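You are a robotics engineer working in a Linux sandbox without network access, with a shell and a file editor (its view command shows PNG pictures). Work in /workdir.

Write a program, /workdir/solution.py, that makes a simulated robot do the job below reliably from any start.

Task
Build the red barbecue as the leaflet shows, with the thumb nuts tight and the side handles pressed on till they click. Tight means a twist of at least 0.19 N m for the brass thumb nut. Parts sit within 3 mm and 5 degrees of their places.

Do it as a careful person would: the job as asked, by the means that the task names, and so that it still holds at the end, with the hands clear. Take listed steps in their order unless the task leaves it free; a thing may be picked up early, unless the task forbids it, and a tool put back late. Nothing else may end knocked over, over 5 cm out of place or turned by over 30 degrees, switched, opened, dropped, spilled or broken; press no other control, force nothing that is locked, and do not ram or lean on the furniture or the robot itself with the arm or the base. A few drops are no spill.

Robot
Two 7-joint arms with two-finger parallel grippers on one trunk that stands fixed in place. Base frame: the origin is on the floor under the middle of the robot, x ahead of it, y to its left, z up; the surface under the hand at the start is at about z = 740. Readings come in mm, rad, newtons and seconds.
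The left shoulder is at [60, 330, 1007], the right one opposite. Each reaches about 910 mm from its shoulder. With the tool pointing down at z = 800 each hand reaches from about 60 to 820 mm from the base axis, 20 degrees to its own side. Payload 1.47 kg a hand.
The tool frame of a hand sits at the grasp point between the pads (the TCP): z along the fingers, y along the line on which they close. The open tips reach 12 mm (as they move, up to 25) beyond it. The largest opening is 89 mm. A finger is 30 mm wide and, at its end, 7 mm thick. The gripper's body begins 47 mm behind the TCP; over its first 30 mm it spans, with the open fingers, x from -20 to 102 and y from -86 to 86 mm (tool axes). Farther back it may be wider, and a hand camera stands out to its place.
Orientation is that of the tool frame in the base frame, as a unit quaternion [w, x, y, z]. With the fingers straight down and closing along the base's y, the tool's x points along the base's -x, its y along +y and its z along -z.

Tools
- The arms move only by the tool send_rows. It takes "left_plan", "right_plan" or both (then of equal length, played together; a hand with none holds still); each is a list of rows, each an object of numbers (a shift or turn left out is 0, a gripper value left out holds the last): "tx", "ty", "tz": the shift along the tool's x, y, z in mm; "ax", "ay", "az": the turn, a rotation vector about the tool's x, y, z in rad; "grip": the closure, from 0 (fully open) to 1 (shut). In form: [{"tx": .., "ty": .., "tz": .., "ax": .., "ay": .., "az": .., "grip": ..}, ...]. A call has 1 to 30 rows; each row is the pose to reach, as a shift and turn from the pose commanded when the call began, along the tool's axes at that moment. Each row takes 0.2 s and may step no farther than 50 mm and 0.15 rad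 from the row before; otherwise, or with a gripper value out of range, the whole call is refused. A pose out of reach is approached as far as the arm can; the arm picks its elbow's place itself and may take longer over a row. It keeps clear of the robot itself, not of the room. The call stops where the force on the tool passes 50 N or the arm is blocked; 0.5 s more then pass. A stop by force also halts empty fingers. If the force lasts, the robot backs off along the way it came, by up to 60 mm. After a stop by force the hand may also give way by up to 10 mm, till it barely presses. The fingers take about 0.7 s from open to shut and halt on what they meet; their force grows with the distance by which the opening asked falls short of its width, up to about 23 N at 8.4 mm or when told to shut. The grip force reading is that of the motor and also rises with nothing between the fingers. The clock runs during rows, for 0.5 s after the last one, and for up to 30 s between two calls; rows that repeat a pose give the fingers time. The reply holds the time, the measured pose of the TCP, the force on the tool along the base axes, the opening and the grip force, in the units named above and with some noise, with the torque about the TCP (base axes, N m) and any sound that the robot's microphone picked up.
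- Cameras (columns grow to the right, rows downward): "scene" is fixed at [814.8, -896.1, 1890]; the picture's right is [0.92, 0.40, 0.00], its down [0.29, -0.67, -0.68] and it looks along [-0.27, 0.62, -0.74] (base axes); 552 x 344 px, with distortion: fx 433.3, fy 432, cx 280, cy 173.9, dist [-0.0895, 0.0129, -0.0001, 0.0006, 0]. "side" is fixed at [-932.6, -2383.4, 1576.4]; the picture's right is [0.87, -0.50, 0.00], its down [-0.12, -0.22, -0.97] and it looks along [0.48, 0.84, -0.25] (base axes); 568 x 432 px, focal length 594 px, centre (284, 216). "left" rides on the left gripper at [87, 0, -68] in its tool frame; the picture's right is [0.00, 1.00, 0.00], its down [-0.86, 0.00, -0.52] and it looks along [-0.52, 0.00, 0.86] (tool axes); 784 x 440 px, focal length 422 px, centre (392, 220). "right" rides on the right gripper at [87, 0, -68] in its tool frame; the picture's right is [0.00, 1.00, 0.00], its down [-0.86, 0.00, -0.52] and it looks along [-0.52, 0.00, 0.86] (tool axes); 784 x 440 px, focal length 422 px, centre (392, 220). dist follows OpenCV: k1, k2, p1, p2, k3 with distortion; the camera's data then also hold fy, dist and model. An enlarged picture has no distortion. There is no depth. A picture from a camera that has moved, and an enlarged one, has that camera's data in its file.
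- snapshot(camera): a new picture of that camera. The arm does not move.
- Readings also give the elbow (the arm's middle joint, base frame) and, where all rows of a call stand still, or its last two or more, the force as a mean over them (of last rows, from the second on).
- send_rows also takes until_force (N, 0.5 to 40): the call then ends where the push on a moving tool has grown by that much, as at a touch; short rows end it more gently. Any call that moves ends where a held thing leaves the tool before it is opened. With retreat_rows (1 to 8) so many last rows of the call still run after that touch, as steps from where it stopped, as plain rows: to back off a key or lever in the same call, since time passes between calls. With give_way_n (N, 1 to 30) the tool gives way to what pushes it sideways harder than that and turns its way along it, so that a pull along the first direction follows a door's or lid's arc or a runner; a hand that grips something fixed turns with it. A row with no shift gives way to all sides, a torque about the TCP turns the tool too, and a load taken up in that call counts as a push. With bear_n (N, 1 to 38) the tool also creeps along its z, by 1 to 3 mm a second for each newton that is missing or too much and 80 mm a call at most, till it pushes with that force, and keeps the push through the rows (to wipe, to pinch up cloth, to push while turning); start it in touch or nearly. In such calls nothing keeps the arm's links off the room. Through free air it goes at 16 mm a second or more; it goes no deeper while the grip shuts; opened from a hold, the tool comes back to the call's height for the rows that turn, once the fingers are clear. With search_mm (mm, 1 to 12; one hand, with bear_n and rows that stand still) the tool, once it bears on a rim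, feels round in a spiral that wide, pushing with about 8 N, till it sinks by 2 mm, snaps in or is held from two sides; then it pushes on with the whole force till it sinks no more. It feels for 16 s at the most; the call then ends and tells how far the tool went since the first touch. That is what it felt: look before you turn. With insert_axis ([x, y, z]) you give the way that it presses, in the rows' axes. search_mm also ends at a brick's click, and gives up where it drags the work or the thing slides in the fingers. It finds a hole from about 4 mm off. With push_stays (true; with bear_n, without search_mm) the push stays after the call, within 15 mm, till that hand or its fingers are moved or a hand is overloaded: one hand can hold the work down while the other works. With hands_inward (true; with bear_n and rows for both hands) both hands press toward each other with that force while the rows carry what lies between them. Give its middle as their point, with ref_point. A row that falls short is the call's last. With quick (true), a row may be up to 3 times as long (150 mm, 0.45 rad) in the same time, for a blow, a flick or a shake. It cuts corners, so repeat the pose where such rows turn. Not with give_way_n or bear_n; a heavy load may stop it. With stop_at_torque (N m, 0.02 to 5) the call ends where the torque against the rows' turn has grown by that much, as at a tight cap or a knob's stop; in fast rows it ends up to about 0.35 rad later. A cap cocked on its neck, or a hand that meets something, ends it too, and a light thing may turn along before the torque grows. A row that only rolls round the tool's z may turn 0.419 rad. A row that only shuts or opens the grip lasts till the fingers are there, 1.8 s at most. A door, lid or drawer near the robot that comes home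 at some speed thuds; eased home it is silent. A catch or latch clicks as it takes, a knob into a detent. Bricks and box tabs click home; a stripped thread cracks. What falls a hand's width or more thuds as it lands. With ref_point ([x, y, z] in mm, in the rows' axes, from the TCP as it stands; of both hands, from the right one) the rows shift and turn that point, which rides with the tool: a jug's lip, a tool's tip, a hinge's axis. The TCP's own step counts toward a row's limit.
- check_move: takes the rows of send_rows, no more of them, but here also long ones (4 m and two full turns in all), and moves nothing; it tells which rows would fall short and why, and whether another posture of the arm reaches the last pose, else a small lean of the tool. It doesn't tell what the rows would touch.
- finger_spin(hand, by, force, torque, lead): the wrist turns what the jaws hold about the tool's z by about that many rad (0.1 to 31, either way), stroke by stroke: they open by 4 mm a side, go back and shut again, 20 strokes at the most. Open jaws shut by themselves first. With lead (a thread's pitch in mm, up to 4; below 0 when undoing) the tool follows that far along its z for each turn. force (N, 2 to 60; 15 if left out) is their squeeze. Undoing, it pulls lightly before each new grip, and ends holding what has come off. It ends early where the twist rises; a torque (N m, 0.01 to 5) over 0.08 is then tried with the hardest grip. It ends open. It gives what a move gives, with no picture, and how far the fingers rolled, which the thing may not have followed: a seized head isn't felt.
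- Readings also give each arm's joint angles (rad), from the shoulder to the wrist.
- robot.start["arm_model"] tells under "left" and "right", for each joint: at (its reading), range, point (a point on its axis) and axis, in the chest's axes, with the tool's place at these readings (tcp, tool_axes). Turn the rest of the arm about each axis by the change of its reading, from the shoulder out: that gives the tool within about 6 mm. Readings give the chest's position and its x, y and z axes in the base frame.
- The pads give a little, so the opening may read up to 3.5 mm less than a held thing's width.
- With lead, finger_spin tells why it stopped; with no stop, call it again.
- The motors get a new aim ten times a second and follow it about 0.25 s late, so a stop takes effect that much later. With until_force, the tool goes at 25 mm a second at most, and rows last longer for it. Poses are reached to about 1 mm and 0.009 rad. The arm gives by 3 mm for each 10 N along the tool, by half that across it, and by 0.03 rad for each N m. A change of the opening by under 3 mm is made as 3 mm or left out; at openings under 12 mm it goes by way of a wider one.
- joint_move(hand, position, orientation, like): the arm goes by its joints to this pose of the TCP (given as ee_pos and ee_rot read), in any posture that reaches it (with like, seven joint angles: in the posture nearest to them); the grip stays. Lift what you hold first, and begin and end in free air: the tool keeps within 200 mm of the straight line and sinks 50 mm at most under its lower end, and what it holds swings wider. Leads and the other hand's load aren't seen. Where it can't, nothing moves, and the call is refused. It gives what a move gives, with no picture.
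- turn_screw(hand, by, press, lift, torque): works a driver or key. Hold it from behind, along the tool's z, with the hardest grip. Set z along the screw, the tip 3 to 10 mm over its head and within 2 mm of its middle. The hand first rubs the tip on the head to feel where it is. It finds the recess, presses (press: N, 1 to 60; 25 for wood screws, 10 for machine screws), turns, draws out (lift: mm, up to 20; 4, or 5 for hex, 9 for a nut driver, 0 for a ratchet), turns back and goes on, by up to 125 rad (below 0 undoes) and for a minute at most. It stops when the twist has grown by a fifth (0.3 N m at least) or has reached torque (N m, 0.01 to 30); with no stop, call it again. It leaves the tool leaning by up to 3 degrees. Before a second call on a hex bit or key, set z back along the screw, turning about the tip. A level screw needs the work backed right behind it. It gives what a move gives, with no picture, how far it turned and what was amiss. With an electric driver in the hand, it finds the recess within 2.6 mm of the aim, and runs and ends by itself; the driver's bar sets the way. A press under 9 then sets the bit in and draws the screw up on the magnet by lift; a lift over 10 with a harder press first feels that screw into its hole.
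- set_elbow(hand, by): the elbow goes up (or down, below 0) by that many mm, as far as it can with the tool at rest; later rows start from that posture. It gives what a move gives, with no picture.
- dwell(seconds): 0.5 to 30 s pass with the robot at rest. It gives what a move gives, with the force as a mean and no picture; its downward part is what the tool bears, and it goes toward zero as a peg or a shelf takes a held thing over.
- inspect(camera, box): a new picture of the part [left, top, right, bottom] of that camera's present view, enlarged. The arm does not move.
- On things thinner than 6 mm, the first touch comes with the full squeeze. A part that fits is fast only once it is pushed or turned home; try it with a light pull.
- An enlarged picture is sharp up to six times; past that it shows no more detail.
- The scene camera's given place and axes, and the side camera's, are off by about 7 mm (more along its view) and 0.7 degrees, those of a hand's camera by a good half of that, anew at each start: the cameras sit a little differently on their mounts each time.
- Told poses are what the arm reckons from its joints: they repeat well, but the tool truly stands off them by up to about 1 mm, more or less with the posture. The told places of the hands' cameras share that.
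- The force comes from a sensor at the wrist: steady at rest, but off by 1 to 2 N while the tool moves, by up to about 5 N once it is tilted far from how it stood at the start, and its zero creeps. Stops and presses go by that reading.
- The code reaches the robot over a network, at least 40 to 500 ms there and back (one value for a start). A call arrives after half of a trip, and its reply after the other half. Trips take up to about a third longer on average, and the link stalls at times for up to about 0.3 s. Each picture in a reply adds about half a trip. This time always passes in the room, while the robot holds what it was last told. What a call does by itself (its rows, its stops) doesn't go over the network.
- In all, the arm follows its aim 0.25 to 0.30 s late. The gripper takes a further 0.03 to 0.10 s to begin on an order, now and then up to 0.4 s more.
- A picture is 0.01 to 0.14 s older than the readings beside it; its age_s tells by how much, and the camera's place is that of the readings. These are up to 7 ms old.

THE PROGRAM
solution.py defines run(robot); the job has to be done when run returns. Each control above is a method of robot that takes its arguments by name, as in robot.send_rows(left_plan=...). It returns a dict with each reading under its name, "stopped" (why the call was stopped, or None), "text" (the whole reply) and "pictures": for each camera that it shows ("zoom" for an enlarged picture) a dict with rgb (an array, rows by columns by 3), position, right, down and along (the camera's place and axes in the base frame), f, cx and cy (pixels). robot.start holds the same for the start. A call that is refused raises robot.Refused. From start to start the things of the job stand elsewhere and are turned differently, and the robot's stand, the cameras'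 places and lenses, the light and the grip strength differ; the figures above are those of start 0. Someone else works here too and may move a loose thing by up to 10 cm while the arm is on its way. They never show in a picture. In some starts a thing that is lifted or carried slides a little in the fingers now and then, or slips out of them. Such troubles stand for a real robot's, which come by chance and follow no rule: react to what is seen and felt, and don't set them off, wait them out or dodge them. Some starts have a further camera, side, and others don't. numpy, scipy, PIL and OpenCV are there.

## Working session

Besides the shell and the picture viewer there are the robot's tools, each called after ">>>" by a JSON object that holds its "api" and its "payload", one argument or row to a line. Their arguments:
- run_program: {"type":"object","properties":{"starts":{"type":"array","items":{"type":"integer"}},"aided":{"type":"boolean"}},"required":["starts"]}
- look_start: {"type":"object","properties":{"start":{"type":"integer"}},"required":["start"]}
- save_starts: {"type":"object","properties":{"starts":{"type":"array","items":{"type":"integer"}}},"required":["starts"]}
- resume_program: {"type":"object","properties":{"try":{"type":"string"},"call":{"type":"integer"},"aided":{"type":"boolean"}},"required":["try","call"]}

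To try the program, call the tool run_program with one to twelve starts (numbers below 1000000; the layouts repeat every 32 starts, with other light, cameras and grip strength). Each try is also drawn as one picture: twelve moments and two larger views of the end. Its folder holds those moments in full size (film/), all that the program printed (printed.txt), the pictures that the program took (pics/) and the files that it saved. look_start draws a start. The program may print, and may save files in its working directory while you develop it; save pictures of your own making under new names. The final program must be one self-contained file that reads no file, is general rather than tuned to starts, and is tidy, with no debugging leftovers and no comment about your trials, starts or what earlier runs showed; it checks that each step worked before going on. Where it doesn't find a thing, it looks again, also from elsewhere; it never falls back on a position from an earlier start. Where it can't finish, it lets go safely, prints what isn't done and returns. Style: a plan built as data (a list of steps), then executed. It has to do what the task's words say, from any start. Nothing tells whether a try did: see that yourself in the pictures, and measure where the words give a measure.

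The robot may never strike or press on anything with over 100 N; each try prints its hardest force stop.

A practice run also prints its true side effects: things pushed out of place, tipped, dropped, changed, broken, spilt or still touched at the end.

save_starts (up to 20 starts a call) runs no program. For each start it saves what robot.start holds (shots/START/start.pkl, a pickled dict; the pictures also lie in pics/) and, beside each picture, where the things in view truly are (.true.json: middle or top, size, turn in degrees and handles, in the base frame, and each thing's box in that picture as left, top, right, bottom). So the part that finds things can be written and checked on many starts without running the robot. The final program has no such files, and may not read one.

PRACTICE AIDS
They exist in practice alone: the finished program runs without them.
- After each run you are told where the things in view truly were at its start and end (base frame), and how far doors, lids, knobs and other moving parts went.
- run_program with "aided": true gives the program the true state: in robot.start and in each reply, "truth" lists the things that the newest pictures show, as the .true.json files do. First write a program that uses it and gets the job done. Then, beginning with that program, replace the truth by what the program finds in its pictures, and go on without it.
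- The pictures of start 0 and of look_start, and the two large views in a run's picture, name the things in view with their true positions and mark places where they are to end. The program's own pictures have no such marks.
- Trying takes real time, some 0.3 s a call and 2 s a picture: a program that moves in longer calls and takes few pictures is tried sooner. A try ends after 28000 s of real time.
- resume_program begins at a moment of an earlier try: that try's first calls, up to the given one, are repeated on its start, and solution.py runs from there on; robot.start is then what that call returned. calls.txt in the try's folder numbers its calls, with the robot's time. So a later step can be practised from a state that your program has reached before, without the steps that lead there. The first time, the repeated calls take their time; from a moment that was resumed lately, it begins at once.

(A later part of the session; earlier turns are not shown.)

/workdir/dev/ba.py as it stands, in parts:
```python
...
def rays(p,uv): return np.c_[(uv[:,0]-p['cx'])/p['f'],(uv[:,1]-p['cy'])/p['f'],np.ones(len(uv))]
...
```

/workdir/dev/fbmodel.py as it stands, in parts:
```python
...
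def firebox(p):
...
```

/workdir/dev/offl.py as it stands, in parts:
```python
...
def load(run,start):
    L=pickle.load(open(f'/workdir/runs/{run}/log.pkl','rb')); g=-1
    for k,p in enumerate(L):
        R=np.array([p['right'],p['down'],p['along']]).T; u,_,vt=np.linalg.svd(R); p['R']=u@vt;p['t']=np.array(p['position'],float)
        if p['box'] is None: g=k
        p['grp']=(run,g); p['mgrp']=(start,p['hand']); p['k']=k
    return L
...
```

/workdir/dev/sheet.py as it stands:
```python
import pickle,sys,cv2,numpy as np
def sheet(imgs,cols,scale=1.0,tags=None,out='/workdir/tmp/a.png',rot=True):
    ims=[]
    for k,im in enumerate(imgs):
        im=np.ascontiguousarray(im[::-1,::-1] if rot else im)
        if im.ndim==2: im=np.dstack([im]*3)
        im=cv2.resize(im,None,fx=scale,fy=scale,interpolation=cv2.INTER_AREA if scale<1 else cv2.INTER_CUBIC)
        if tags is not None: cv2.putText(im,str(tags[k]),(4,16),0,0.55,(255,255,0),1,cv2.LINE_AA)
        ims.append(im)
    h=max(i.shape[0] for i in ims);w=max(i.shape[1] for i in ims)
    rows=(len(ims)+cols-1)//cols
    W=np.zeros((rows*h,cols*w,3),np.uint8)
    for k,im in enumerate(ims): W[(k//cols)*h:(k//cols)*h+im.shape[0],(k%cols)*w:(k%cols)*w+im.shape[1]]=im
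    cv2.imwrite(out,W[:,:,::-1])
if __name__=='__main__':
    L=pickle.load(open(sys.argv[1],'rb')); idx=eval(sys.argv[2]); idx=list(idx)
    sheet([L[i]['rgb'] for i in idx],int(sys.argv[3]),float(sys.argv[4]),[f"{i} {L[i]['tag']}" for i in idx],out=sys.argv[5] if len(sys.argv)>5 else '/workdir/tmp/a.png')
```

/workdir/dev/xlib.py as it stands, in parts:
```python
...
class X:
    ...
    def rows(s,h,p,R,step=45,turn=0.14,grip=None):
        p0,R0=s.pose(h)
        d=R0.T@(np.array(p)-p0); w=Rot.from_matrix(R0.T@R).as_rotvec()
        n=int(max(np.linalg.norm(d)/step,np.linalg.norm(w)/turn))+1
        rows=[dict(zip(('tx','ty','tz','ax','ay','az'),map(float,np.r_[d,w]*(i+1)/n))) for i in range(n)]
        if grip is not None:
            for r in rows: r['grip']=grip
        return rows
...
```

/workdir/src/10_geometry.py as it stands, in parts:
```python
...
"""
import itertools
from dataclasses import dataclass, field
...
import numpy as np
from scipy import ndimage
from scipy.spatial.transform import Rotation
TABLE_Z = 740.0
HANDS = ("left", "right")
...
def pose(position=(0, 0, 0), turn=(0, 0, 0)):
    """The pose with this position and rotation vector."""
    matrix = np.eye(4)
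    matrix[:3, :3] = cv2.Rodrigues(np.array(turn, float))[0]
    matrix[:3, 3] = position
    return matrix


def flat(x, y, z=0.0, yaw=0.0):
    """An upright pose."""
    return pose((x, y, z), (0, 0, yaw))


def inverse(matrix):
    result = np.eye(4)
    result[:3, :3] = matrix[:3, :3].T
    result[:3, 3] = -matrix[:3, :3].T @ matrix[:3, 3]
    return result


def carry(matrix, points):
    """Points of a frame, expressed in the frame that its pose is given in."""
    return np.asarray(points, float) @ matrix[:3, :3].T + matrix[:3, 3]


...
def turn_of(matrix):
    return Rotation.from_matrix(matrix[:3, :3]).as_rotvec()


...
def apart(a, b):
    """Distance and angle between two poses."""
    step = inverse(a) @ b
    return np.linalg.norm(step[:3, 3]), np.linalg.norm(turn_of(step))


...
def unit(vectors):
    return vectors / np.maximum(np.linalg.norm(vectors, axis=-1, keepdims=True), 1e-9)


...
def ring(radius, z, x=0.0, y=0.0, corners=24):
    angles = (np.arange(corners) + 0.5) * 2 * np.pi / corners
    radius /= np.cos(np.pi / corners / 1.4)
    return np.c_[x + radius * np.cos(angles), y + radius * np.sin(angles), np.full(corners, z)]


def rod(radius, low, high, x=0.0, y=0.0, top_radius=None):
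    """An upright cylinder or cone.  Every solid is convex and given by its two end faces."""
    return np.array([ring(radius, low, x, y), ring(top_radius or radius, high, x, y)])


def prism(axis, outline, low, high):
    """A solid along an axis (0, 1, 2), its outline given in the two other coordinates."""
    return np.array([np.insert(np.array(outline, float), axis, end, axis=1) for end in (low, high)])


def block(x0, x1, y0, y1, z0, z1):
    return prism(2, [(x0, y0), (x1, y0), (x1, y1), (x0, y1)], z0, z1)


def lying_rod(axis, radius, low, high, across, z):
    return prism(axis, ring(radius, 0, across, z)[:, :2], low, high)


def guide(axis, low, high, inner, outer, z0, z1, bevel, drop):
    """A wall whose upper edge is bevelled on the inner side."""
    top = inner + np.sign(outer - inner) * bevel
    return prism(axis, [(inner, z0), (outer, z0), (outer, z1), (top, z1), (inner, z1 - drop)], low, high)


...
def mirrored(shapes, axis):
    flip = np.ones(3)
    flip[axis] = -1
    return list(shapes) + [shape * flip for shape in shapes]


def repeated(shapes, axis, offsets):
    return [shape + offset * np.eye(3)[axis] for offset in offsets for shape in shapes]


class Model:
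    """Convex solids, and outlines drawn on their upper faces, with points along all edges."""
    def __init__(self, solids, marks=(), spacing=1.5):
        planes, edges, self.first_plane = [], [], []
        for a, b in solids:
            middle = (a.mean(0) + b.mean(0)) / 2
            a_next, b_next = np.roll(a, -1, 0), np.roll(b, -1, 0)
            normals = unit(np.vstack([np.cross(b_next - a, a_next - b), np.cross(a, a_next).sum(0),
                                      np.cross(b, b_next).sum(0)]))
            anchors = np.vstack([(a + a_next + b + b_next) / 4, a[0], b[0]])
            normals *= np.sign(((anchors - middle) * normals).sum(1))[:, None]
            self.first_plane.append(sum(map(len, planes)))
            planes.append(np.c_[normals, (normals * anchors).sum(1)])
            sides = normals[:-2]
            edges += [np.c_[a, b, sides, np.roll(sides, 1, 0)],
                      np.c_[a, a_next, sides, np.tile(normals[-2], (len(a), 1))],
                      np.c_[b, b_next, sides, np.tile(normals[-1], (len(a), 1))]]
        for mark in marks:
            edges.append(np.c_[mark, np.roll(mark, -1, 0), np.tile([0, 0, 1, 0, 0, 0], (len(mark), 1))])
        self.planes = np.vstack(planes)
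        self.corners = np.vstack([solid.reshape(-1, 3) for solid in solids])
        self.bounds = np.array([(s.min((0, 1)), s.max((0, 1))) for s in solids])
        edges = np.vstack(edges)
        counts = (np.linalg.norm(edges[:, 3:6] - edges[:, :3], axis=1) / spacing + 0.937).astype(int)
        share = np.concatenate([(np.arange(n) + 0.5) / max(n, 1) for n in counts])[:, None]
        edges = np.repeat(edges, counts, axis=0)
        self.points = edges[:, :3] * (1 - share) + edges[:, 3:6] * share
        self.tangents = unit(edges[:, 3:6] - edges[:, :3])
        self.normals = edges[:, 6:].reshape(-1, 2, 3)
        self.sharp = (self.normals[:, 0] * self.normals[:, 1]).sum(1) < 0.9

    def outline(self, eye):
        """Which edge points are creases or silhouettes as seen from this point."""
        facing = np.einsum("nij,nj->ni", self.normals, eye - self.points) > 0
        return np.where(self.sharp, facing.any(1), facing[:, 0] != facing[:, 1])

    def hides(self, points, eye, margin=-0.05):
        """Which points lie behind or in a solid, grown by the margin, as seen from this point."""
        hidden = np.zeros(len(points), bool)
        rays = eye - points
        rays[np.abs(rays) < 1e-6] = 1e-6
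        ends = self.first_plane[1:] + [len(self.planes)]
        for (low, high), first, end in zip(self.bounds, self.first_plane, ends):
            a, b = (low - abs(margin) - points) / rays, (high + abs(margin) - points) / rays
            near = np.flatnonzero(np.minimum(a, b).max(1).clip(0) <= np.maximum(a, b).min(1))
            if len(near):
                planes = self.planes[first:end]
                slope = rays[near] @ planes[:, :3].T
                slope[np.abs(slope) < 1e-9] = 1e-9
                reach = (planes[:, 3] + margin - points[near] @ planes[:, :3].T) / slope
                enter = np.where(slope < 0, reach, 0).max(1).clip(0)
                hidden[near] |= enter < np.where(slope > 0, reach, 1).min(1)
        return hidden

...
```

View /workdir/runs/007_start72/pics/000_scene.png

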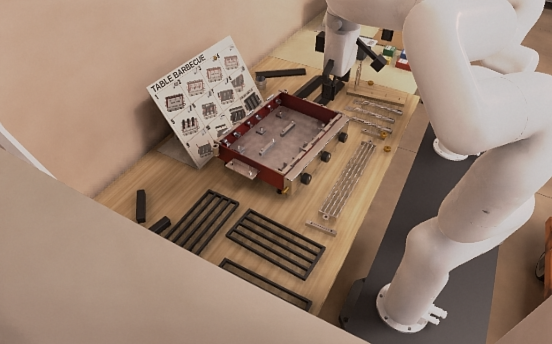

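View /workdir/runs/007_start64/pics/000_side.png

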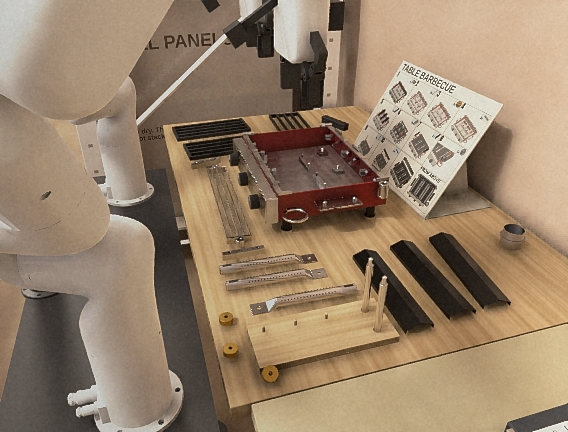

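```bash
cd /workdir && cat > src/15_models.py <<'E'


# ---------------------------------------------------------------------------------------------
# The barbecue, the things around it and the gripper
# ---------------------------------------------------------------------------------------------

BAYS = (118.0, 0.0, -118.0)
STUD_X, STUD_TOP, BURNER_SEAT, TAB = 82.8, 67.0, 56.0, 2.0
NUT_HEIGHT = 12.0


def firebox_model():
    """x runs from the knobs to the back; the origin is on the table under the middle of the body."""
    bevel = (3.0, 4.5)
    end = [block(127, 130.5, -177, 177, 46, 102), block(117.9, 130.5, -175.2, 175.2, 102, 104.8),
           *repeated([guide(1, -20, 20, 126.2, 130.2, 104.8, 113.2, *bevel)], 1, BAYS),
           *repeated([prism(0, [(-1.9, 104.8), (1.9, 104.8), (1.9, 108), (0.6, 112), (-0.6, 112), (-1.9, 108)],
                            117.9, 130.5)], 1, (-59, 59)),
           *mirrored([guide(0, 100, 130.5, 175.2, 180.2, 104.8, 113.2, *bevel)], 1),
           *repeated(mirrored([block(102, 127, 18.1, 34.1, 77.5, 81), guide(0, 102, 127, 28, 34.1, 81, 90.2, *bevel),
                               guide(1, 18.1, 28, 114, 127, 81, 90.2, *bevel)], 1), 1, BAYS)]
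    bay = [block(STUD_X - 12.7, STUD_X + 12.7, -12.7, 12.7, 46, BURNER_SEAT), *peg(3, BURNER_SEAT, STUD_TOP, STUD_X, 0),
           block(-91.8, -82, -10.1, 10.1, 46, BURNER_SEAT), lying_rod(0, 3.8, -127, -112, 0, 65.5),
           *mirrored([guide(0, -91.8, -82, 10.1, 17, 46, 72.2, *bevel)], 1)]
    side = [block(-130.5, 130.5, 177, 180.2, 46, 104.8), block(6.3, 17.7, 19.3, 98.7, 46, 59.5),
            *repeated(peg(2.8, 59.5, 68.7, 12, 0), 1, (29, 89)), block(-49.5, 49.5, 180.2, 221.6, 76, 79),
            *repeated(peg(4, 79, 90.2, 0, 209), 0, (-35, 35)), rod(11.1, 71.4, 105, 112, 192)]
    body = [block(-130.5, 130.5, -180.2, 180.2, 42, 46), block(-158.6, -130.5, -178.8, 178.8, 38, 98)]
    marks = mirrored([ring(7.8, 105, 112, 192)], 1) + [ring(radius, 71.3, -102, -212) for radius in (23.4, 27.8)]
    return Model(body + mirrored(end, 0) + repeated(bay, 1, BAYS) + mirrored(side, 1), marks, 2.0)


def peg(radius, low, high, x, y):
    return [rod(radius, low, high - 1.2, x, y), rod(radius, high - 1.2, high, x, y, radius - 1.2)]


def fingertip(opening):
    """How far the fingertips reach beyond the grasp point."""
    return 24.9 - 0.00256 * (opening - 18) ** 2


@functools.cache
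def gripper_model(opening, whole):
    """The fingers and their body in the tool frame; if whole, also the camera and the wrist."""
    tip, half = fingertip(opening), opening / 2
    elbow_y, elbow_z = np.interp(opening, (0, 27, 53, 89), (49, 61, 71, 82)), -42 - 0.29 * opening
    finger = [block(-15, 15, half, half + 6.5, tip - 42, tip), block(-15, 15, half, half + 12.5, tip - 44, tip - 11),
              prism(0, [(half, tip - 40), (half + 15, tip - 40), (elbow_y + 5, elbow_z + 4), (elbow_y + 5, elbow_z - 12),
                        (half, elbow_z - 12)], -19, 19)]
    solids = mirrored(finger, 1) + [block(-35, 35, -49, 49, -150, -45)]
    if whole:
        solids += [block(-58, -35, -35, 35, -116, -80), block(35, 106, -45, 45, -110, -58), rod(52, -300, -150)]
    return Model(solids, spacing=6.0)


FIREBOX = firebox_model()
E
cat > src/20_vision.py <<'E'


# ---------------------------------------------------------------------------------------------
# Fitting models to pictures
# ---------------------------------------------------------------------------------------------

@dataclass(eq=False)
class Thing:
    model: Model
    pose: np.ndarray

    def at(self, new_pose):
        return Thing(self.model, new_pose)

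    def corners(self):
        return carry(self.pose, self.model.corners)


class View:
    """A picture of a hand camera, with the camera's pose in the base frame."""

    def __init__(self, picture, hand, opening, mount):
        self.rgb, self.hand, self.opening = picture["rgb"], hand, opening
        self.size = np.array(self.rgb.shape[1::-1])
        self.focal, self.centre = picture["f"], np.array([picture["cx"], picture["cy"]]) - 0.5
        axes = np.array([picture[name] for name in ("right", "down", "along")]).T
        self.told = pose(picture["position"], Rotation.from_matrix(axes).as_rotvec())
        self.mount, self.camera = mount, self.told @ mount
        self.images = {}

    def tool(self):
        return self.camera @ inverse(CAMERA_IN_TOOL @ self.mount)

    def pixels(self, points):
        local = carry(inverse(self.camera), points)
        return local[..., :2] / np.maximum(local[..., 2:], 1.0) * self.focal + self.centre

    def scale(self, points):
        """Pixels to the mm at the distance of these points."""
        return self.focal / max(np.median(carry(inverse(self.camera), points)[..., 2]), 30.0)

    def shows(self, points, blockers):
        pixels = self.pixels(points)
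        shown = ((pixels > 2) & (pixels < self.size - 3)).all(1)
        gripper = Thing(gripper_model(round(self.opening), False), self.tool())
        return unhidden(points, shown, self.camera[:3, 3], [gripper], 2.0) & unhidden(
            points, shown, self.camera[:3, 3], blockers, -0.3)

    def colours(self, blur):
        """The logarithm of the colours, blurred by about so many pixels."""
        blur = 0.6 * 2 ** max(0, round(np.log2(blur / 0.6)))
        if blur not in self.images:
            self.images[blur] = np.log(cv2.GaussianBlur(self.rgb.astype(np.float32), (0, 0), blur) + 20)
        return self.images[blur]

    def grain(self):
        """The step between neighbouring pixels that is no more than noise."""
        image = self.colours(0.6)[::4]
        return 0.012 + 1.5 * np.median(np.linalg.norm(image[:, 1:] - image[:, :-1], axis=2))

    def directions(self, blur):
        """The direction of the edges at each pixel, as a vector of twice its angle."""
        image = self.colours(blur / 2)
        right, down = (cv2.Sobel(image, -1, *order, scale=max(blur, 1.2) / 8) for order in ((1, 0), (0, 1)))
        across, along, both = (right * right).sum(2), (down * down).sum(2), (right * down).sum(2)
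        field = np.dstack([along - across, -2 * both]) / (across + along + (1.5 * self.grain()) ** 2)[..., None]
        return cv2.GaussianBlur(field.astype(np.float32), (0, 0), blur / 2)


def unhidden(points, shown, eye, blockers, margin):
    shown = shown.copy()
    for blocker in blockers:
        back = inverse(blocker.pose)
        shown[shown] = ~blocker.model.hides(carry(back, points[shown]), carry(back, eye), margin)
    return shown


def sample(image, pixels, border=cv2.BORDER_REPLICATE):
    pixels = pixels.clip(-9, 9999).astype(np.float32)
    return cv2.remap(image, pixels[..., 0], pixels[..., 1], cv2.INTER_LINEAR, borderMode=border)


def visible_edges(thing, view, blockers, most=900):
    """Points and tangents, in the base frame, of the thing's edges that the view shows."""
    model = thing.model
    eye = carry(inverse(thing.pose), view.camera[:3, 3])
    chosen = np.flatnonzero(model.outline(eye))
    chosen = chosen[view.shows(carry(thing.pose, model.points[chosen]), blockers)]
    chosen = chosen[::len(chosen) // (2 * most) + 1]
    chosen = chosen[~model.hides(model.points[chosen], eye)]
    return carry(thing.pose, model.points[chosen]), model.tangents[chosen] @ thing.pose[:3, :3].T


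class Edges:
    """What a picture shows across a model's edges, and how these would move with the model."""

    def __init__(self, view, points, tangents, reach, frame):
        scale = view.scale(points)
        self.reach, self.blur = max(reach * scale, 0.9), max(0.25 * scale, 0.5)
        pixels = view.pixels(points)
        along = unit(view.pixels(points + 0.1 * tangents) - pixels)
        self.across = along[:, ::-1] * (-1, 1)
        step = max(0.5, self.reach / 8)
        offsets = np.arange(-2 * self.reach - 3 * step, 2 * self.reach + 3.1 * step, step)
        image = view.colours(max(step, 0.12 * scale))
        profile = sum(sample(image, (pixels + along * slide * max(1.5, 0.4 * scale))[:, None]
                             + self.across[:, None] * offsets[:, None]) for slide in (-1, 0, 1)) / 3
        rise = np.linalg.norm(profile[:, 2:] - profile[:, :-2], axis=2)
        before, middle, after = rise[:, :-2], rise[:, 1:-1], rise[:, 2:]
        peak = (middle > before) & (middle >= after)
        self.offsets = offsets[2:-2] + step * peak * 0.5 * (after - before) / (np.abs(2 * middle - before - after) + 1e-6)
        faint = view.grain() + 0.25 * middle.max(1, keepdims=True)
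        self.strength = peak * middle ** 3 / (middle ** 3 + faint ** 3)
        local = carry(inverse(view.camera), points)
        push = np.c_[self.across, -(self.across * local[:, :2]).sum(1) / local[:, 2]] * view.focal / local[:, 2:]
        push = push @ (frame[:3, :3].T @ view.camera[:3, :3]).T
        self.jacobian = np.c_[push, np.cross(carry(inverse(frame), points), push)]

    def pull(self, shift):
        """Where each point is drawn to, and how surely, once the model has shifted so."""
        weights = self.strength * np.exp(-0.5 * ((self.offsets - (self.jacobian @ shift)[:, None]) / self.reach) ** 2)
        total = weights.sum(1)
        return (weights * self.offsets).sum(1) / (total + 1e-9), total / (total + 0.3) / (8 * self.blur ** 2)

    def match(self, shift):
        misses = (self.offsets - (self.jacobian @ shift)[:, None]) / (1.8 * self.blur)
        return (self.strength * np.exp(-0.5 * misses ** 2)).max(1)


@dataclass
class Fit:
    pose: np.ndarray
    match: float = 0.0
    information: np.ndarray = None


def fit(thing, views, blockers, spread, reaches, frame=None):
    """Moves the thing until its edges lie on those of the pictures.

    spread tells how far it is likely to shift and turn along the axes of the frame, reaches how
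    many mm from its edges the pictures are searched in each round.
    """
    frame = thing.pose if frame is None else frame
    prior = np.diag(np.maximum(spread, 1e-6) ** -2.0)
    local, total, result = inverse(frame) @ thing.pose, np.zeros(6), Fit(thing.pose)
    for reach in reaches:
        seen = [(view, *visible_edges(thing.at(result.pose), view, blockers)) for view in views]
        edges = [Edges(view, points, tangents, reach, frame @ pose(total[:3]))
                 for view, points, tangents in seen if len(points) > 5]
        if not edges:
            return Fit(thing.pose)
        shift = np.zeros(6)
        for _ in range(6):
            information, drawn = np.zeros((6, 6)), -prior @ total
            for edge in edges:
                target, weight = edge.pull(shift)
                information += edge.jacobian.T @ (edge.jacobian * weight[:, None])
                drawn += edge.jacobian.T @ (weight * target)
            shift = np.linalg.solve(information + prior, drawn)
        total += shift
        result = Fit(frame @ pose(total[:3], total[3:]) @ local,
                     np.concatenate([edge.match(shift) for edge in edges]).mean(), information)
    return result


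def grid(*axes):
    """All shifts and turns on a grid, given (half range, step) or 0 for each of the six axes."""
    ticks = [np.arange(-round(axis[0] / axis[1]), round(axis[0] / axis[1]) + 1) * axis[1] if axis else [0.0]
             for axis in axes]
    return np.stack(np.meshgrid(*ticks, indexing="ij"), axis=-1)


def scan(thing, views, blockers, shifts, step, frame=None, count=3):
    """The poses on a grid of shifts, step mm apart, where the thing's edges agree best with the pictures."""
    frame = thing.pose if frame is None else frame
    moves = shifts.reshape(-1, 6)
    turns = frame[:3, :3] @ Rotation.from_rotvec(moves[:, 3:]).as_matrix()
    places = carry(frame, moves[:, :3])
    scores = np.zeros(len(moves))
    for view in views:
        points, tangents = visible_edges(thing, view, blockers)
        if len(points) > 5:
            field = view.directions(max(step * view.scale(points) * 0.7, 1.2))
            ends = carry(inverse(frame), np.stack([points, points + 0.5 * tangents])[:, ::len(points) // 250 + 1])
            for first in range(0, len(moves), 2000):
                part = slice(first, first + 2000)
                pixels = view.pixels(ends[:, None] @ turns[part].transpose(0, 2, 1) + places[part, None])
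                right, down = unit(pixels[1] - pixels[0]).transpose(2, 0, 1)
                found = sample(field, pixels[0], cv2.BORDER_CONSTANT)
                agreement = found[..., 0] * (right ** 2 - down ** 2) + found[..., 1] * 2 * right * down
                scores[part] += agreement.mean(1) * len(points)
    scores = scores.reshape(shifts.shape[:-1])
    peaks = np.flatnonzero(scores == ndimage.maximum_filter(scores, 3))
    best = peaks[np.argsort(-scores.flat[peaks])[:count]]
    return [frame @ pose(moves[index, :3], moves[index, 3:]) @ inverse(frame) @ thing.pose for index in best]


def best_fit(thing, poses, views, blockers, spread, reaches):
    return max((fit(thing.at(start), views, blockers, spread, reaches) for start in poses), key=lambda f: f.match)


ARM_ERROR = np.array([0.4, 0.4, 0.4, 0.001, 0.001, 0.001])
MOUNT_ERROR = np.array([4.0, 4.0, 6.0, 0.008, 0.008, 0.008])


def twist_of(matrix):
    return np.r_[matrix[:3, 3], turn_of(matrix)]


def calibrate(firebox, views, blockers, mounts, reaches):
    """Finds the firebox's pose and the hand cameras' mounts that agree best with all the views."""
    spread = MOUNT_ERROR if reaches[0] > 1.5 else 3 * ARM_ERROR
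    sightings = []
    for view in views:
        seen = fit(firebox, [view], blockers, spread, reaches, view.camera)
        if seen.match > 0.3:
            doubt = np.linalg.inv(seen.information + 1e-6 * np.eye(6)) + np.diag(ARM_ERROR ** 2)
            sightings.append((view, inverse(view.camera) @ seen.pose, np.linalg.cholesky(np.linalg.inv(doubt)).T))

    def unpack(values):
        return (firebox.pose @ pose(values[:3], values[3:6]),
                {hand: pose(part[:3], part[3:]) for hand, part in zip(HANDS, values[6:].reshape(2, 6))})

    def misfit(values):
        place, tried = unpack(values)
        standing = [(place[2, 3] - TABLE_Z) / 0.2, place[2, 0] / 3e-4, place[2, 1] / 3e-4]
        return np.concatenate([standing, values[6:] / np.tile(MOUNT_ERROR, 2)] + [
            root @ twist_of(inverse(view.told @ tried[view.hand]) @ place @ inverse(seen))
            for view, seen, root in sightings])

    start = np.r_[np.zeros(6), twist_of(mounts["left"]), twist_of(mounts["right"])]
    solution = least_squares(misfit, start, loss="soft_l1", f_scale=2.0, x_scale=np.tile(MOUNT_ERROR, 3))
    firebox.pose, found = unpack(solution.x)
    mounts.update(found)
    for view in views:
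        view.mount, view.camera = mounts[view.hand], view.told @ mounts[view.hand]
    return len(sightings)
E
sed -i 's/^import itertools/import functools\nimport itertools/; s/^from scipy import ndimage/from scipy import ndimage\nfrom scipy.optimize import least_squares/' src/10_geometry.py
cat > dev/lib.py <<'E'
import pickle,json,glob,os,sys,time
exec(compile(''.join(open(f).read() for f in sorted(glob.glob('/workdir/src/*.py'))),'/workdir/tmp/all.py','exec'))
open('/workdir/tmp/all.py','w').write(''.join(open(f).read() for f in sorted(glob.glob('/workdir/src/*.py'))))
sys.path.insert(0,'/workdir/dev')
from sheet import sheet
np.set_printoptions(suppress=True,linewidth=200,precision=2)
def truth(s): return json.load(open(f'/workdir/shots/{s%32}/pics/000_scene.true.json'))['things']
def truthF(s):
    t=[t for t in truth(s) if 'firebox' in t['name']][0]
    return flat(*t['centre'][:2],740,np.radians(t['yaw']+90))@flat(15,8.5)
def logviews(run,mounts=None):
    L=pickle.load(open(f'/workdir/runs/{run}/log.pkl','rb'))
    return [View(p,p['hand'],p['reading'][p['hand']+'_gripper_width'] if 'reading' in p else 88,np.eye(4) if mounts is None else mounts[p['hand']]) for p in L]
def draw(view,things,blockers=(),scale=1,im=None,col=(0,255,0)):
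    if im is None: im=cv2.resize(view.rgb,None,fx=scale,fy=scale,interpolation=cv2.INTER_CUBIC)
    for t in things:
        P,T=visible_edges(t,view,[b for b in blockers if b is not t],5000)
        for u,v in zip(view.pixels(P-T*.3),view.pixels(P+T*.3)):
            cv2.line(im,tuple((((u+.5)*scale-.5)*16).astype(int)),tuple((((v+.5)*scale-.5)*16).astype(int)),col,1,cv2.LINE_AA,4)
    return im
def tw(M): return twist_of(M)*[1,1,1,1e3,1e3,1e3]
E
cat > tmp/cal.py <<'E'
import sys; sys.path.insert(0,'/workdir/dev')
from lib import *
out={}
for s in range(64,76):
    V=logviews(f'007_start{s}'); t0=time.time()
    fb=Thing(FIREBOX,flat(570,90,740)); 
    c=scan(fb,[V[5],V[3],V[8]],[],grid((150,10),(220,10),0,0,0,(0.2,0.05)),10); t1=time.time()
    f=best_fit(fb,c,[V[5],V[3],V[8]],[],(10,10,2,0,0,.05),(6,3)); fb.pose=f.pose
    mounts={h:np.eye(4) for h in HANDS}
    n=calibrate(fb,V,[],mounts,(4,2,1)); n2=calibrate(fb,V,[],mounts,(1,.5))
    res=[fit(fb,[v],[],3*ARM_ERROR,(1,.5),v.camera) for v in V]
    print(s,round(f.match,2),n,n2,tw(inverse(truthF(s))@fb.pose).round(1),tw(mounts['left']).round(1),tw(mounts['right']).round(1),'%.1f %.1f'%(t1-t0,time.time()-t1))
    print('   ',np.array([r.match for r in res]),np.array([apart(r.pose,fb.pose)[0] for r in res]).round(1))
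    out[s]=(fb.pose,mounts)
pickle.dump(out,open('/workdir/tmp/cal.pkl','wb'))
E
python3 tmp/cal.py
```

```text
64 0.3 11 11 [-0.1  0.4 -0.  -0.1 -0.  -6.9] [-0.8  2.   3.2 -1.8  5.1 -7.5] [ 0.1  2.3  1.7 -4.2  6.9 -2.3] 1.4 2.9
    [0.67 0.64 0.68 0.63 0.6  0.61 0.62 0.64 0.65 0.61 0.61] [1.3 1.  0.5 1.  0.5 0.6 1.4 0.3 0.3 0.7 0.2]
65 0.38 11 11 [-0.7  1.6 -0.  -0.   0.1 -2.4] [ 2.4  2.   2.  -1.8  1.1  1.2] [-2.2  3.2 -1.8  3.1 -2.2 -2.8] 1.3 2.7
    [0.68 0.67 0.72 0.63 0.64 0.64 0.61 0.62 0.6  0.56 0.55] [0.9 1.1 0.6 0.3 0.9 0.6 1.1 0.5 0.3 0.2 0.9]
66 0.29 11 11 [-0.5  0.4  0.  -0.2 -0.3  6. ] [ 0.6 -3.2  3.6  4.6 -0.5  6.3] [ 1.4 -3.1 -1.4  2.4  0.2  3.6] 1.2 2.7
    [0.65 0.58 0.63 0.59 0.55 0.57 0.58 0.63 0.59 0.56 0.57] [1.2 0.6 0.5 0.5 1.2 1.1 0.9 1.2 0.3 0.7 0.4]
67 0.32 11 11 [-1.5 -0.2 -0.   0.  -0.   1.2] [-0.6  1.4  9.8 -1.6 -0.7  3.5] [-0.9 -5.4  0.6  3.7 -1.9  0.1] 1.1 2.7
    [0.68 0.64 0.71 0.63 0.61 0.63 0.63 0.71 0.65 0.61 0.63] [1.1 0.7 0.2 0.6 1.  0.2 0.8 0.4 0.6 0.7 0.6]
68 0.27 11 11 [-1.   0.2 -0.  -0.2 -0.   1.4] [-2.4 -3.3  2.6 -0.   4.6  5.8] [-2.5 -0.2 -6.7 -6.   0.7  1. ] 1.2 2.8
    [0.68 0.7  0.71 0.66 0.63 0.63 0.72 0.74 0.72 0.68 0.69] [1.5 1.4 0.2 1.9 0.6 0.8 1.2 1.6 0.9 0.3 0.2]
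69 0.4 11 11 [-0.9  0.8 -0.   0.2  0.1  5.9] [  1.3   2.  -14.2   2.2  -2.6  -3.4] [-3.  -2.2  2.5 -1.7 -4.1  4.1] 1.1 2.6
    [0.74 0.72 0.77 0.69 0.71 0.7  0.67 0.71 0.68 0.64 0.66] [0.7 1.2 0.3 0.5 0.7 0.2 1.  0.7 0.4 1.  0.7]
70 0.25 10 11 [-1.   1.6 -0.   0.1  0.2  6. ] [ 2.8  2.1 -4.4 -0.4  7.3  2.2] [ 1.8 -1.6 -8.9  0.7  4.7 -5.2] 1.1 2.5
    [0.67 0.59 0.63 0.6  0.56 0.56 0.55 0.65 0.62 0.56 0.59] [1.3 1.7 0.7 0.3 0.7 0.7 2.3 0.6 0.5 0.9 0.2]
71 0.38 11 11 [-0.1  0.1 -0.1  0.1  0.1 -7.3] [-0.3  0.8 -0.1 -4.6  5.8  2.6] [-5.1  0.9  5.2 -0.3  2.4 -2.4] 1.2 2.8
    [0.65 0.6  0.61 0.59 0.56 0.56 0.57 0.65 0.63 0.56 0.58] [0.6 1.2 0.8 0.4 1.7 1.  1.3 0.8 1.  2.  1.4]
72 0.31 11 11 [ 0.6  0.5 -0.  -0.1 -0.1  1.2] [ 2.1 -0.  -1.  -1.7  1.1 -5.4] [-1.2  3.  -1.7 -6.2 -0.2 -8.1] 1.3 2.9
    [0.67 0.59 0.66 0.61 0.57 0.58 0.71 0.68 0.71 0.68 0.69] [1.3 0.5 0.5 0.1 0.2 0.6 1.1 0.6 0.6 1.2 0.8]
73 0.39 11 11 [-0.1  0.7 -0.1  0.  -0.1  6.3] [ 1.  -2.   5.3  6.6 -1.6 -1.1] [ 2.5 -1.3  5.4 -2.2 -0.4  2.9] 1.4 3.0
    [0.69 0.71 0.74 0.66 0.63 0.65 0.67 0.64 0.68 0.62 0.65] [1.  0.2 0.3 0.2 1.  0.4 1.7 0.4 0.3 1.3 0.5]
74 0.37 11 11 [-1.5  0.9  0.   0.1  0.1 -5. ] [-0.2 -1.4  0.8  3.5 -1.4 -2.2] [-2.1 -0.3  7.9  3.2 -0.2 -2.1] 1.2 2.7
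    [0.75 0.71 0.78 0.7  0.7  0.7  0.62 0.68 0.65 0.6  0.62] [0.7 0.3 0.3 0.8 0.9 1.  1.3 1.1 0.6 1.5 1.3]
75 0.37 11 11 [-0.9  1.2  0.   0.   0.  -9.3] [-0.1  1.3  1.   4.5 -1.5  5.5] [-0.3  1.8  1.9 -6.7  5.5 -5. ] 1.2 2.7
    [0.72 0.69 0.72 0.65 0.65 0.65 0.66 0.73 0.7  0.65 0.66] [1.  0.8 0.3 0.6 0.4 0.7 0.7 0.4 0.3 0.6 0.6]
```

```bash
cd /workdir && python3 dev/sheet.py runs/005_start0/log.pkl "[52,55,56,59,60,62,65,49,57,42,48,41]" 3 0.72
```

```text
(no output)
```

View /workdir/tmp/a.png

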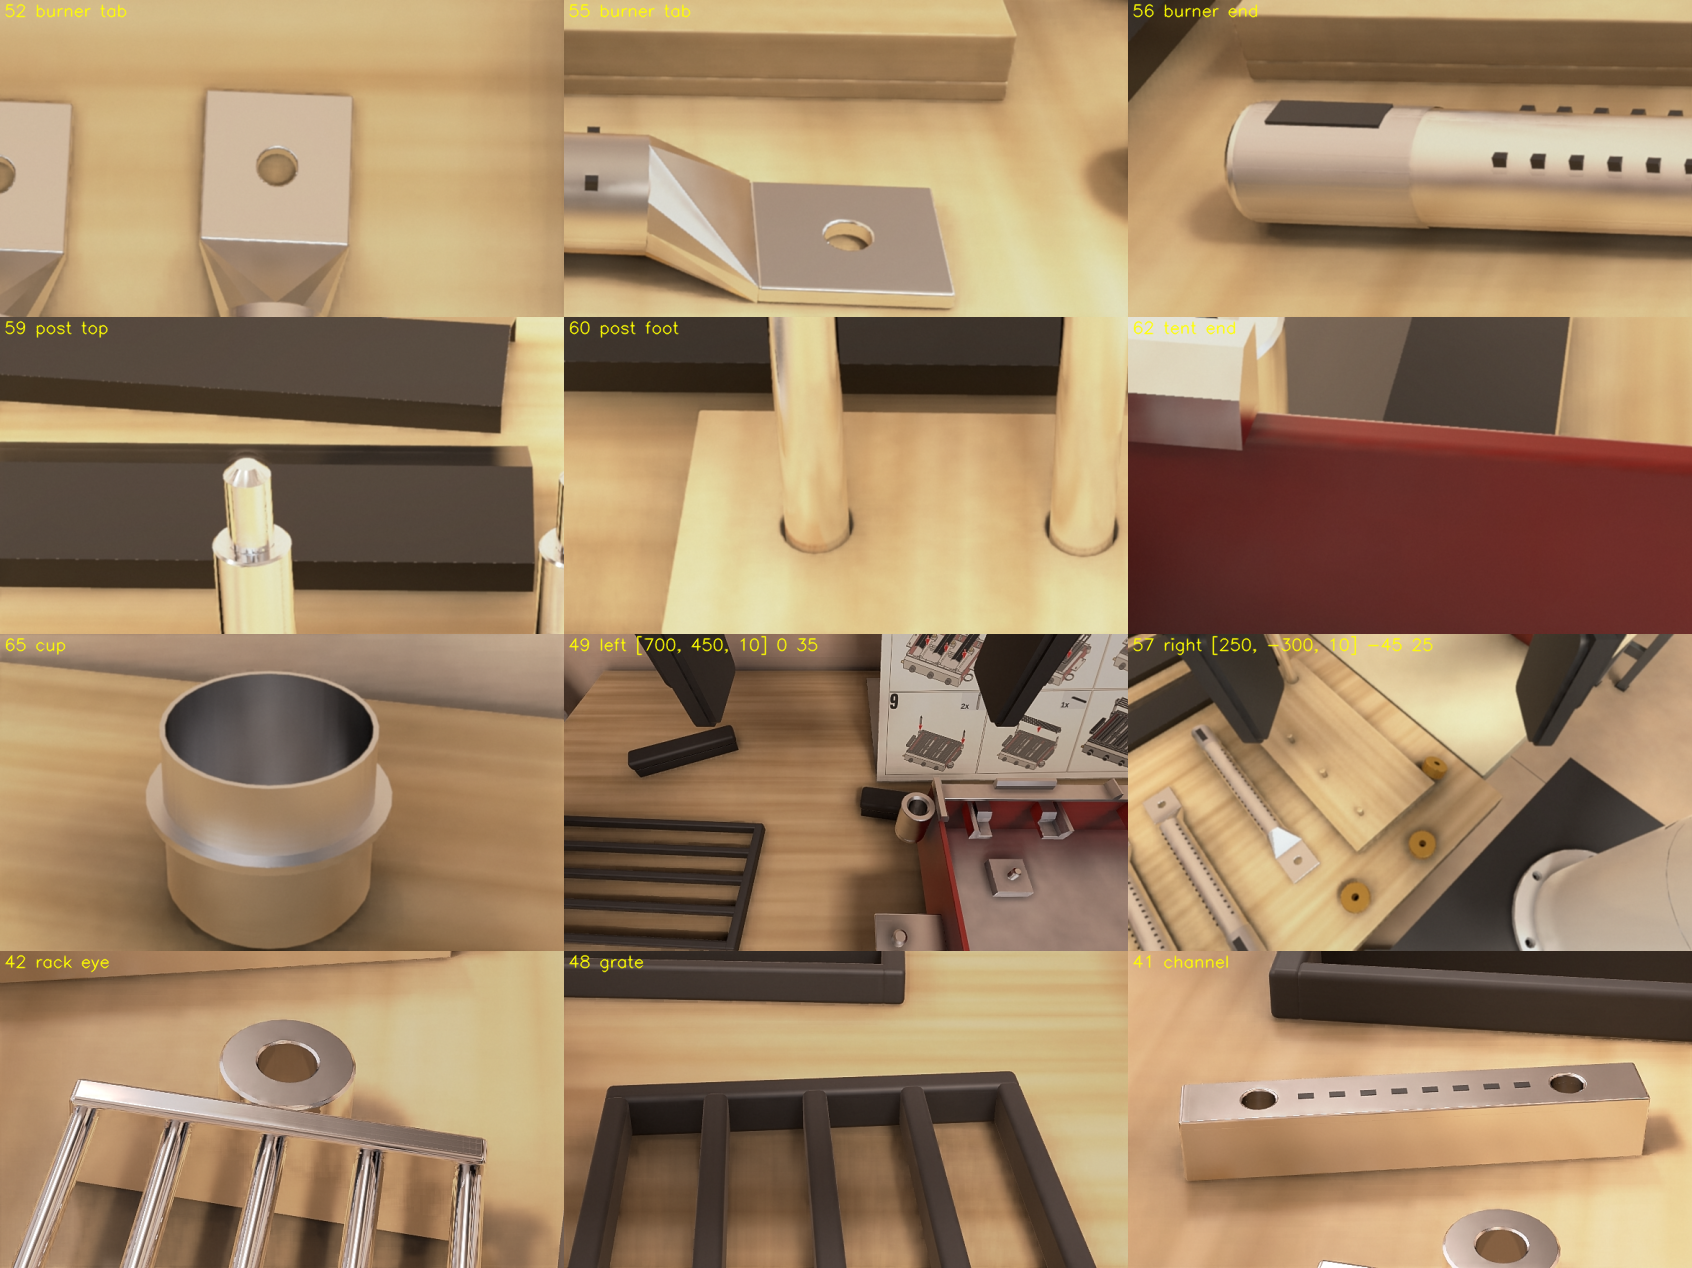

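```bash
cd /workdir && python3 - <<'E'
import re
s=open('src/20_vision.py').read()
a=s.index('class View:'); b=s.index('    def colours(self, blur):')
s=s[:a]+'''class Sight:
    """What a hand camera sees from a pose in the base frame."""

    def __init__(self, camera, opening):
        self.camera, self.opening, self.mount = camera, opening, np.eye(4)
        self.size, self.focal, self.centre = np.array([784, 440]), 422.0, np.array([391.5, 219.5])

    def tool(self):
        return self.camera @ inverse(CAMERA_IN_TOOL @ self.mount)

    def gripper(self):
        return Thing(gripper_model(round(self.opening), False), self.tool())

    def pixels(self, points):
        local = carry(inverse(self.camera), points)
        return local[..., :2] / np.maximum(local[..., 2:], 1.0) * self.focal + self.centre

    def scale(self, points):
        """Pixels to the mm at the distance of these points."""
        return self.focal / max(np.median(carry(inverse(self.camera), points)[..., 2]), 30.0)

    def shows(self, points, blockers):
        pixels = self.pixels(points)
        shown = ((pixels > 2) & (pixels < self.size - 3)).all(1)
        for blocker, margin in [(self.gripper(), 1.5)] + [(blocker, -0.3) for blocker in blockers]:
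            back = inverse(blocker.pose)
            shown[shown] = ~blocker.model.hides(carry(back, points[shown]), carry(back, self.camera[:3, 3]), margin)
        return shown

    def motion(self, points, tangents, frame):
        """Each edge point's pixel, its edge's normal, and how it moves along that with the frame."""
        pixels, local = self.pixels(points), carry(inverse(self.camera), points)
        across = unit(self.pixels(points + 0.1 * tangents) - pixels)[:, ::-1] * (-1, 1)
        push = np.c_[across, -(across * local[:, :2]).sum(1) / local[:, 2]] * self.focal / local[:, 2:]
        push = push @ (frame[:3, :3].T @ self.camera[:3, :3]).T
        return pixels, across, np.c_[push, np.cross(carry(inverse(frame), points), push)]


class View(Sight):
    """A picture of a hand camera."""

    def __init__(self, picture, hand, opening, mount):
        axes = np.array([picture[name] for name in ("right", "down", "along")]).T
        self.told = pose(picture["position"], Rotation.from_matrix(axes).as_rotvec())
        super().__init__(self.told @ mount, opening)
        self.rgb, self.hand, self.mount, self.images = picture["rgb"], hand, mount, {}
        self.size = np.array(self.rgb.shape[1::-1])
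        self.focal, self.centre = picture["f"], np.array([picture["cx"], picture["cy"]]) - 0.5

'''+s[b:]
a=s.index('def unhidden('); b=s.index('def sample(')
s=s[:a]+s[b:]
s=s.replace('''        pixels = view.pixels(points)
        along = unit(view.pixels(points + 0.1 * tangents) - pixels)
        self.across = along[:, ::-1] * (-1, 1)
''','''        pixels, self.across, self.jacobian = view.motion(points, tangents, frame)
        along = self.across[:, ::-1] * (1, -1)
''')
a=s.index('        local = carry(inverse(view.camera), points)\n        push'); b=s.index('    def pull(')
s=s[:a]+'\n'+s[b:]
open('src/20_vision.py','w').write(s)
s=open('src/10_geometry.py').read()
s=s.replace('''        self.planes = np.vstack(planes)
''','''        self.solids, self.planes = solids, np.vstack(planes)
''').replace('''        edges = np.vstack(edges)
        counts''','''        self.low, self.high = self.corners.min(0), self.corners.max(0)
        edges = np.vstack(edges)
        counts''').replace('''        self.sharp = (self.normals[:, 0] * self.normals[:, 1]).sum(1) < 0.9
''','''        self.sharp = (self.normals[:, 0] * self.normals[:, 1]).sum(1) < 0.9
        probes = np.vstack([self.corners, self.points])
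        self.probes = probes[np.unique((probes / 3).round(), axis=0, return_index=True)[1]]
''').replace('''        rays = eye - points
        rays[np.abs(rays) < 1e-6] = 1e-6
''','''        rays = eye - points
        rays[np.abs(rays) < 1e-6] = 1e-6
        a, b = (self.low - abs(margin) - points) / rays, (self.high + abs(margin) - points) / rays
        if not (np.minimum(a, b).max(1).clip(0) <= np.maximum(a, b).min(1)).any():
            return hidden
''')
open('src/10_geometry.py','w').write(s)
E
cat > dev/shape.py <<'E'
from lib import *
def shapefit(data,build,P,free,reaches,spread=(20,20,.01,1e-5,1e-5,.1),psig=3.0,verbose=True):
    """data: list of [pose, views, blockers]"""
    P=dict(P)
    for reach in reaches:
        m=build(P); D=[(build({**P,k:P[k]+1e-4}).points-m.points)/1e-4 for k in free]
        nx=len(free)+6*len(data); rows=[]
        for j,(T,views,blk) in enumerate(data):
            for v in views:
                eye=carry(inverse(T),v.camera[:3,3]); i=np.flatnonzero(m.outline(eye)); i=i[v.shows(carry(T,m.points[i]),blk)]; i=i[~m.hides(m.points[i],eye)]
                if len(i)<6: continue
                e=Edges(v,carry(T,m.points[i]),m.tangents[i]@T[:3,:3].T,reach,T)
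                J=np.zeros((len(i),nx)); J[:,len(free)+6*j:len(free)+6*j+6]=e.jacobian
                for k,d in enumerate(D): J[:,k]=(e.jacobian[:,:3]*d[i]).sum(1)
                e.jacobian=J; rows.append(e)
        sig=np.r_[np.full(len(free),psig),np.tile(spread,len(data))]; x=np.zeros(nx)
        for it in range(8):
            A=np.diag(1/sig**2); b=np.zeros(nx)
            for e in rows:
                t,w=e.pull(x); A+=e.jacobian.T@(e.jacobian*w[:,None]); b+=e.jacobian.T@(w*t)
            x=np.linalg.solve(A,b)
        for k,n in enumerate(free): P[n]+=x[k]
        for j,d in enumerate(data): y=x[len(free)+6*j:][:6]; d[0]=d[0]@pose(y[:3],y[3:])
    sd=np.sqrt(np.diag(np.linalg.inv(A)))
    if verbose: print(', '.join(f'{k}={P[k]:.2f}'+(f'(±{sd[j]:.1f})' if sd[j]>.15 else '') for j,k in enumerate(free)),'match %.2f'%np.concatenate([e.match(x) for e in rows]).mean())
    return P
def G(p): return type('P',(),p)
def tri(obs):
    A=np.zeros((3,3));b=np.zeros(3)
    for v,(u,w) in obs:
        d=unit(v.camera[:3,:3]@np.r_[(np.array([u,w])-v.centre)/v.focal,1]); M=np.eye(3)-np.outer(d,d); A+=M;b+=M@v.camera[:3,3]
    return np.linalg.solve(A,b)
def onplane(v,uv,z):
    d=v.camera[:3,:3]@np.r_[(np.array(uv)-v.centre)/v.focal,1]; return v.camera[:3,3]+d*(z-v.camera[2,3])/d[2]
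E
cat > tmp/z.py <<'E'
import sys; sys.path.insert(0,'/workdir/dev')
from shape import *
cal=pickle.load(open('/workdir/tmp/cal.pkl','rb'))
V=logviews('007_start65',cal[65][1])
ims=[draw(v,[Thing(FIREBOX,cal[65][0]),Thing(gripper_model(round(v.opening),False),v.tool())]) for v in (V[1],V[2],V[7],V[0])]
for v,im in zip((V[1],V[2],V[7],V[0]),ims):
    g=v.gripper(); 
    for u in v.pixels(carry(g.pose,g.model.points)):
        if (u>0).all() and (u<v.size).all(): cv2.circle(im,tuple(u.round().astype(int)),1,(255,0,255),-1)
sheet(ims,2,1,rot=False)
E
python3 tmp/z.py
```

```text
(no output)
```

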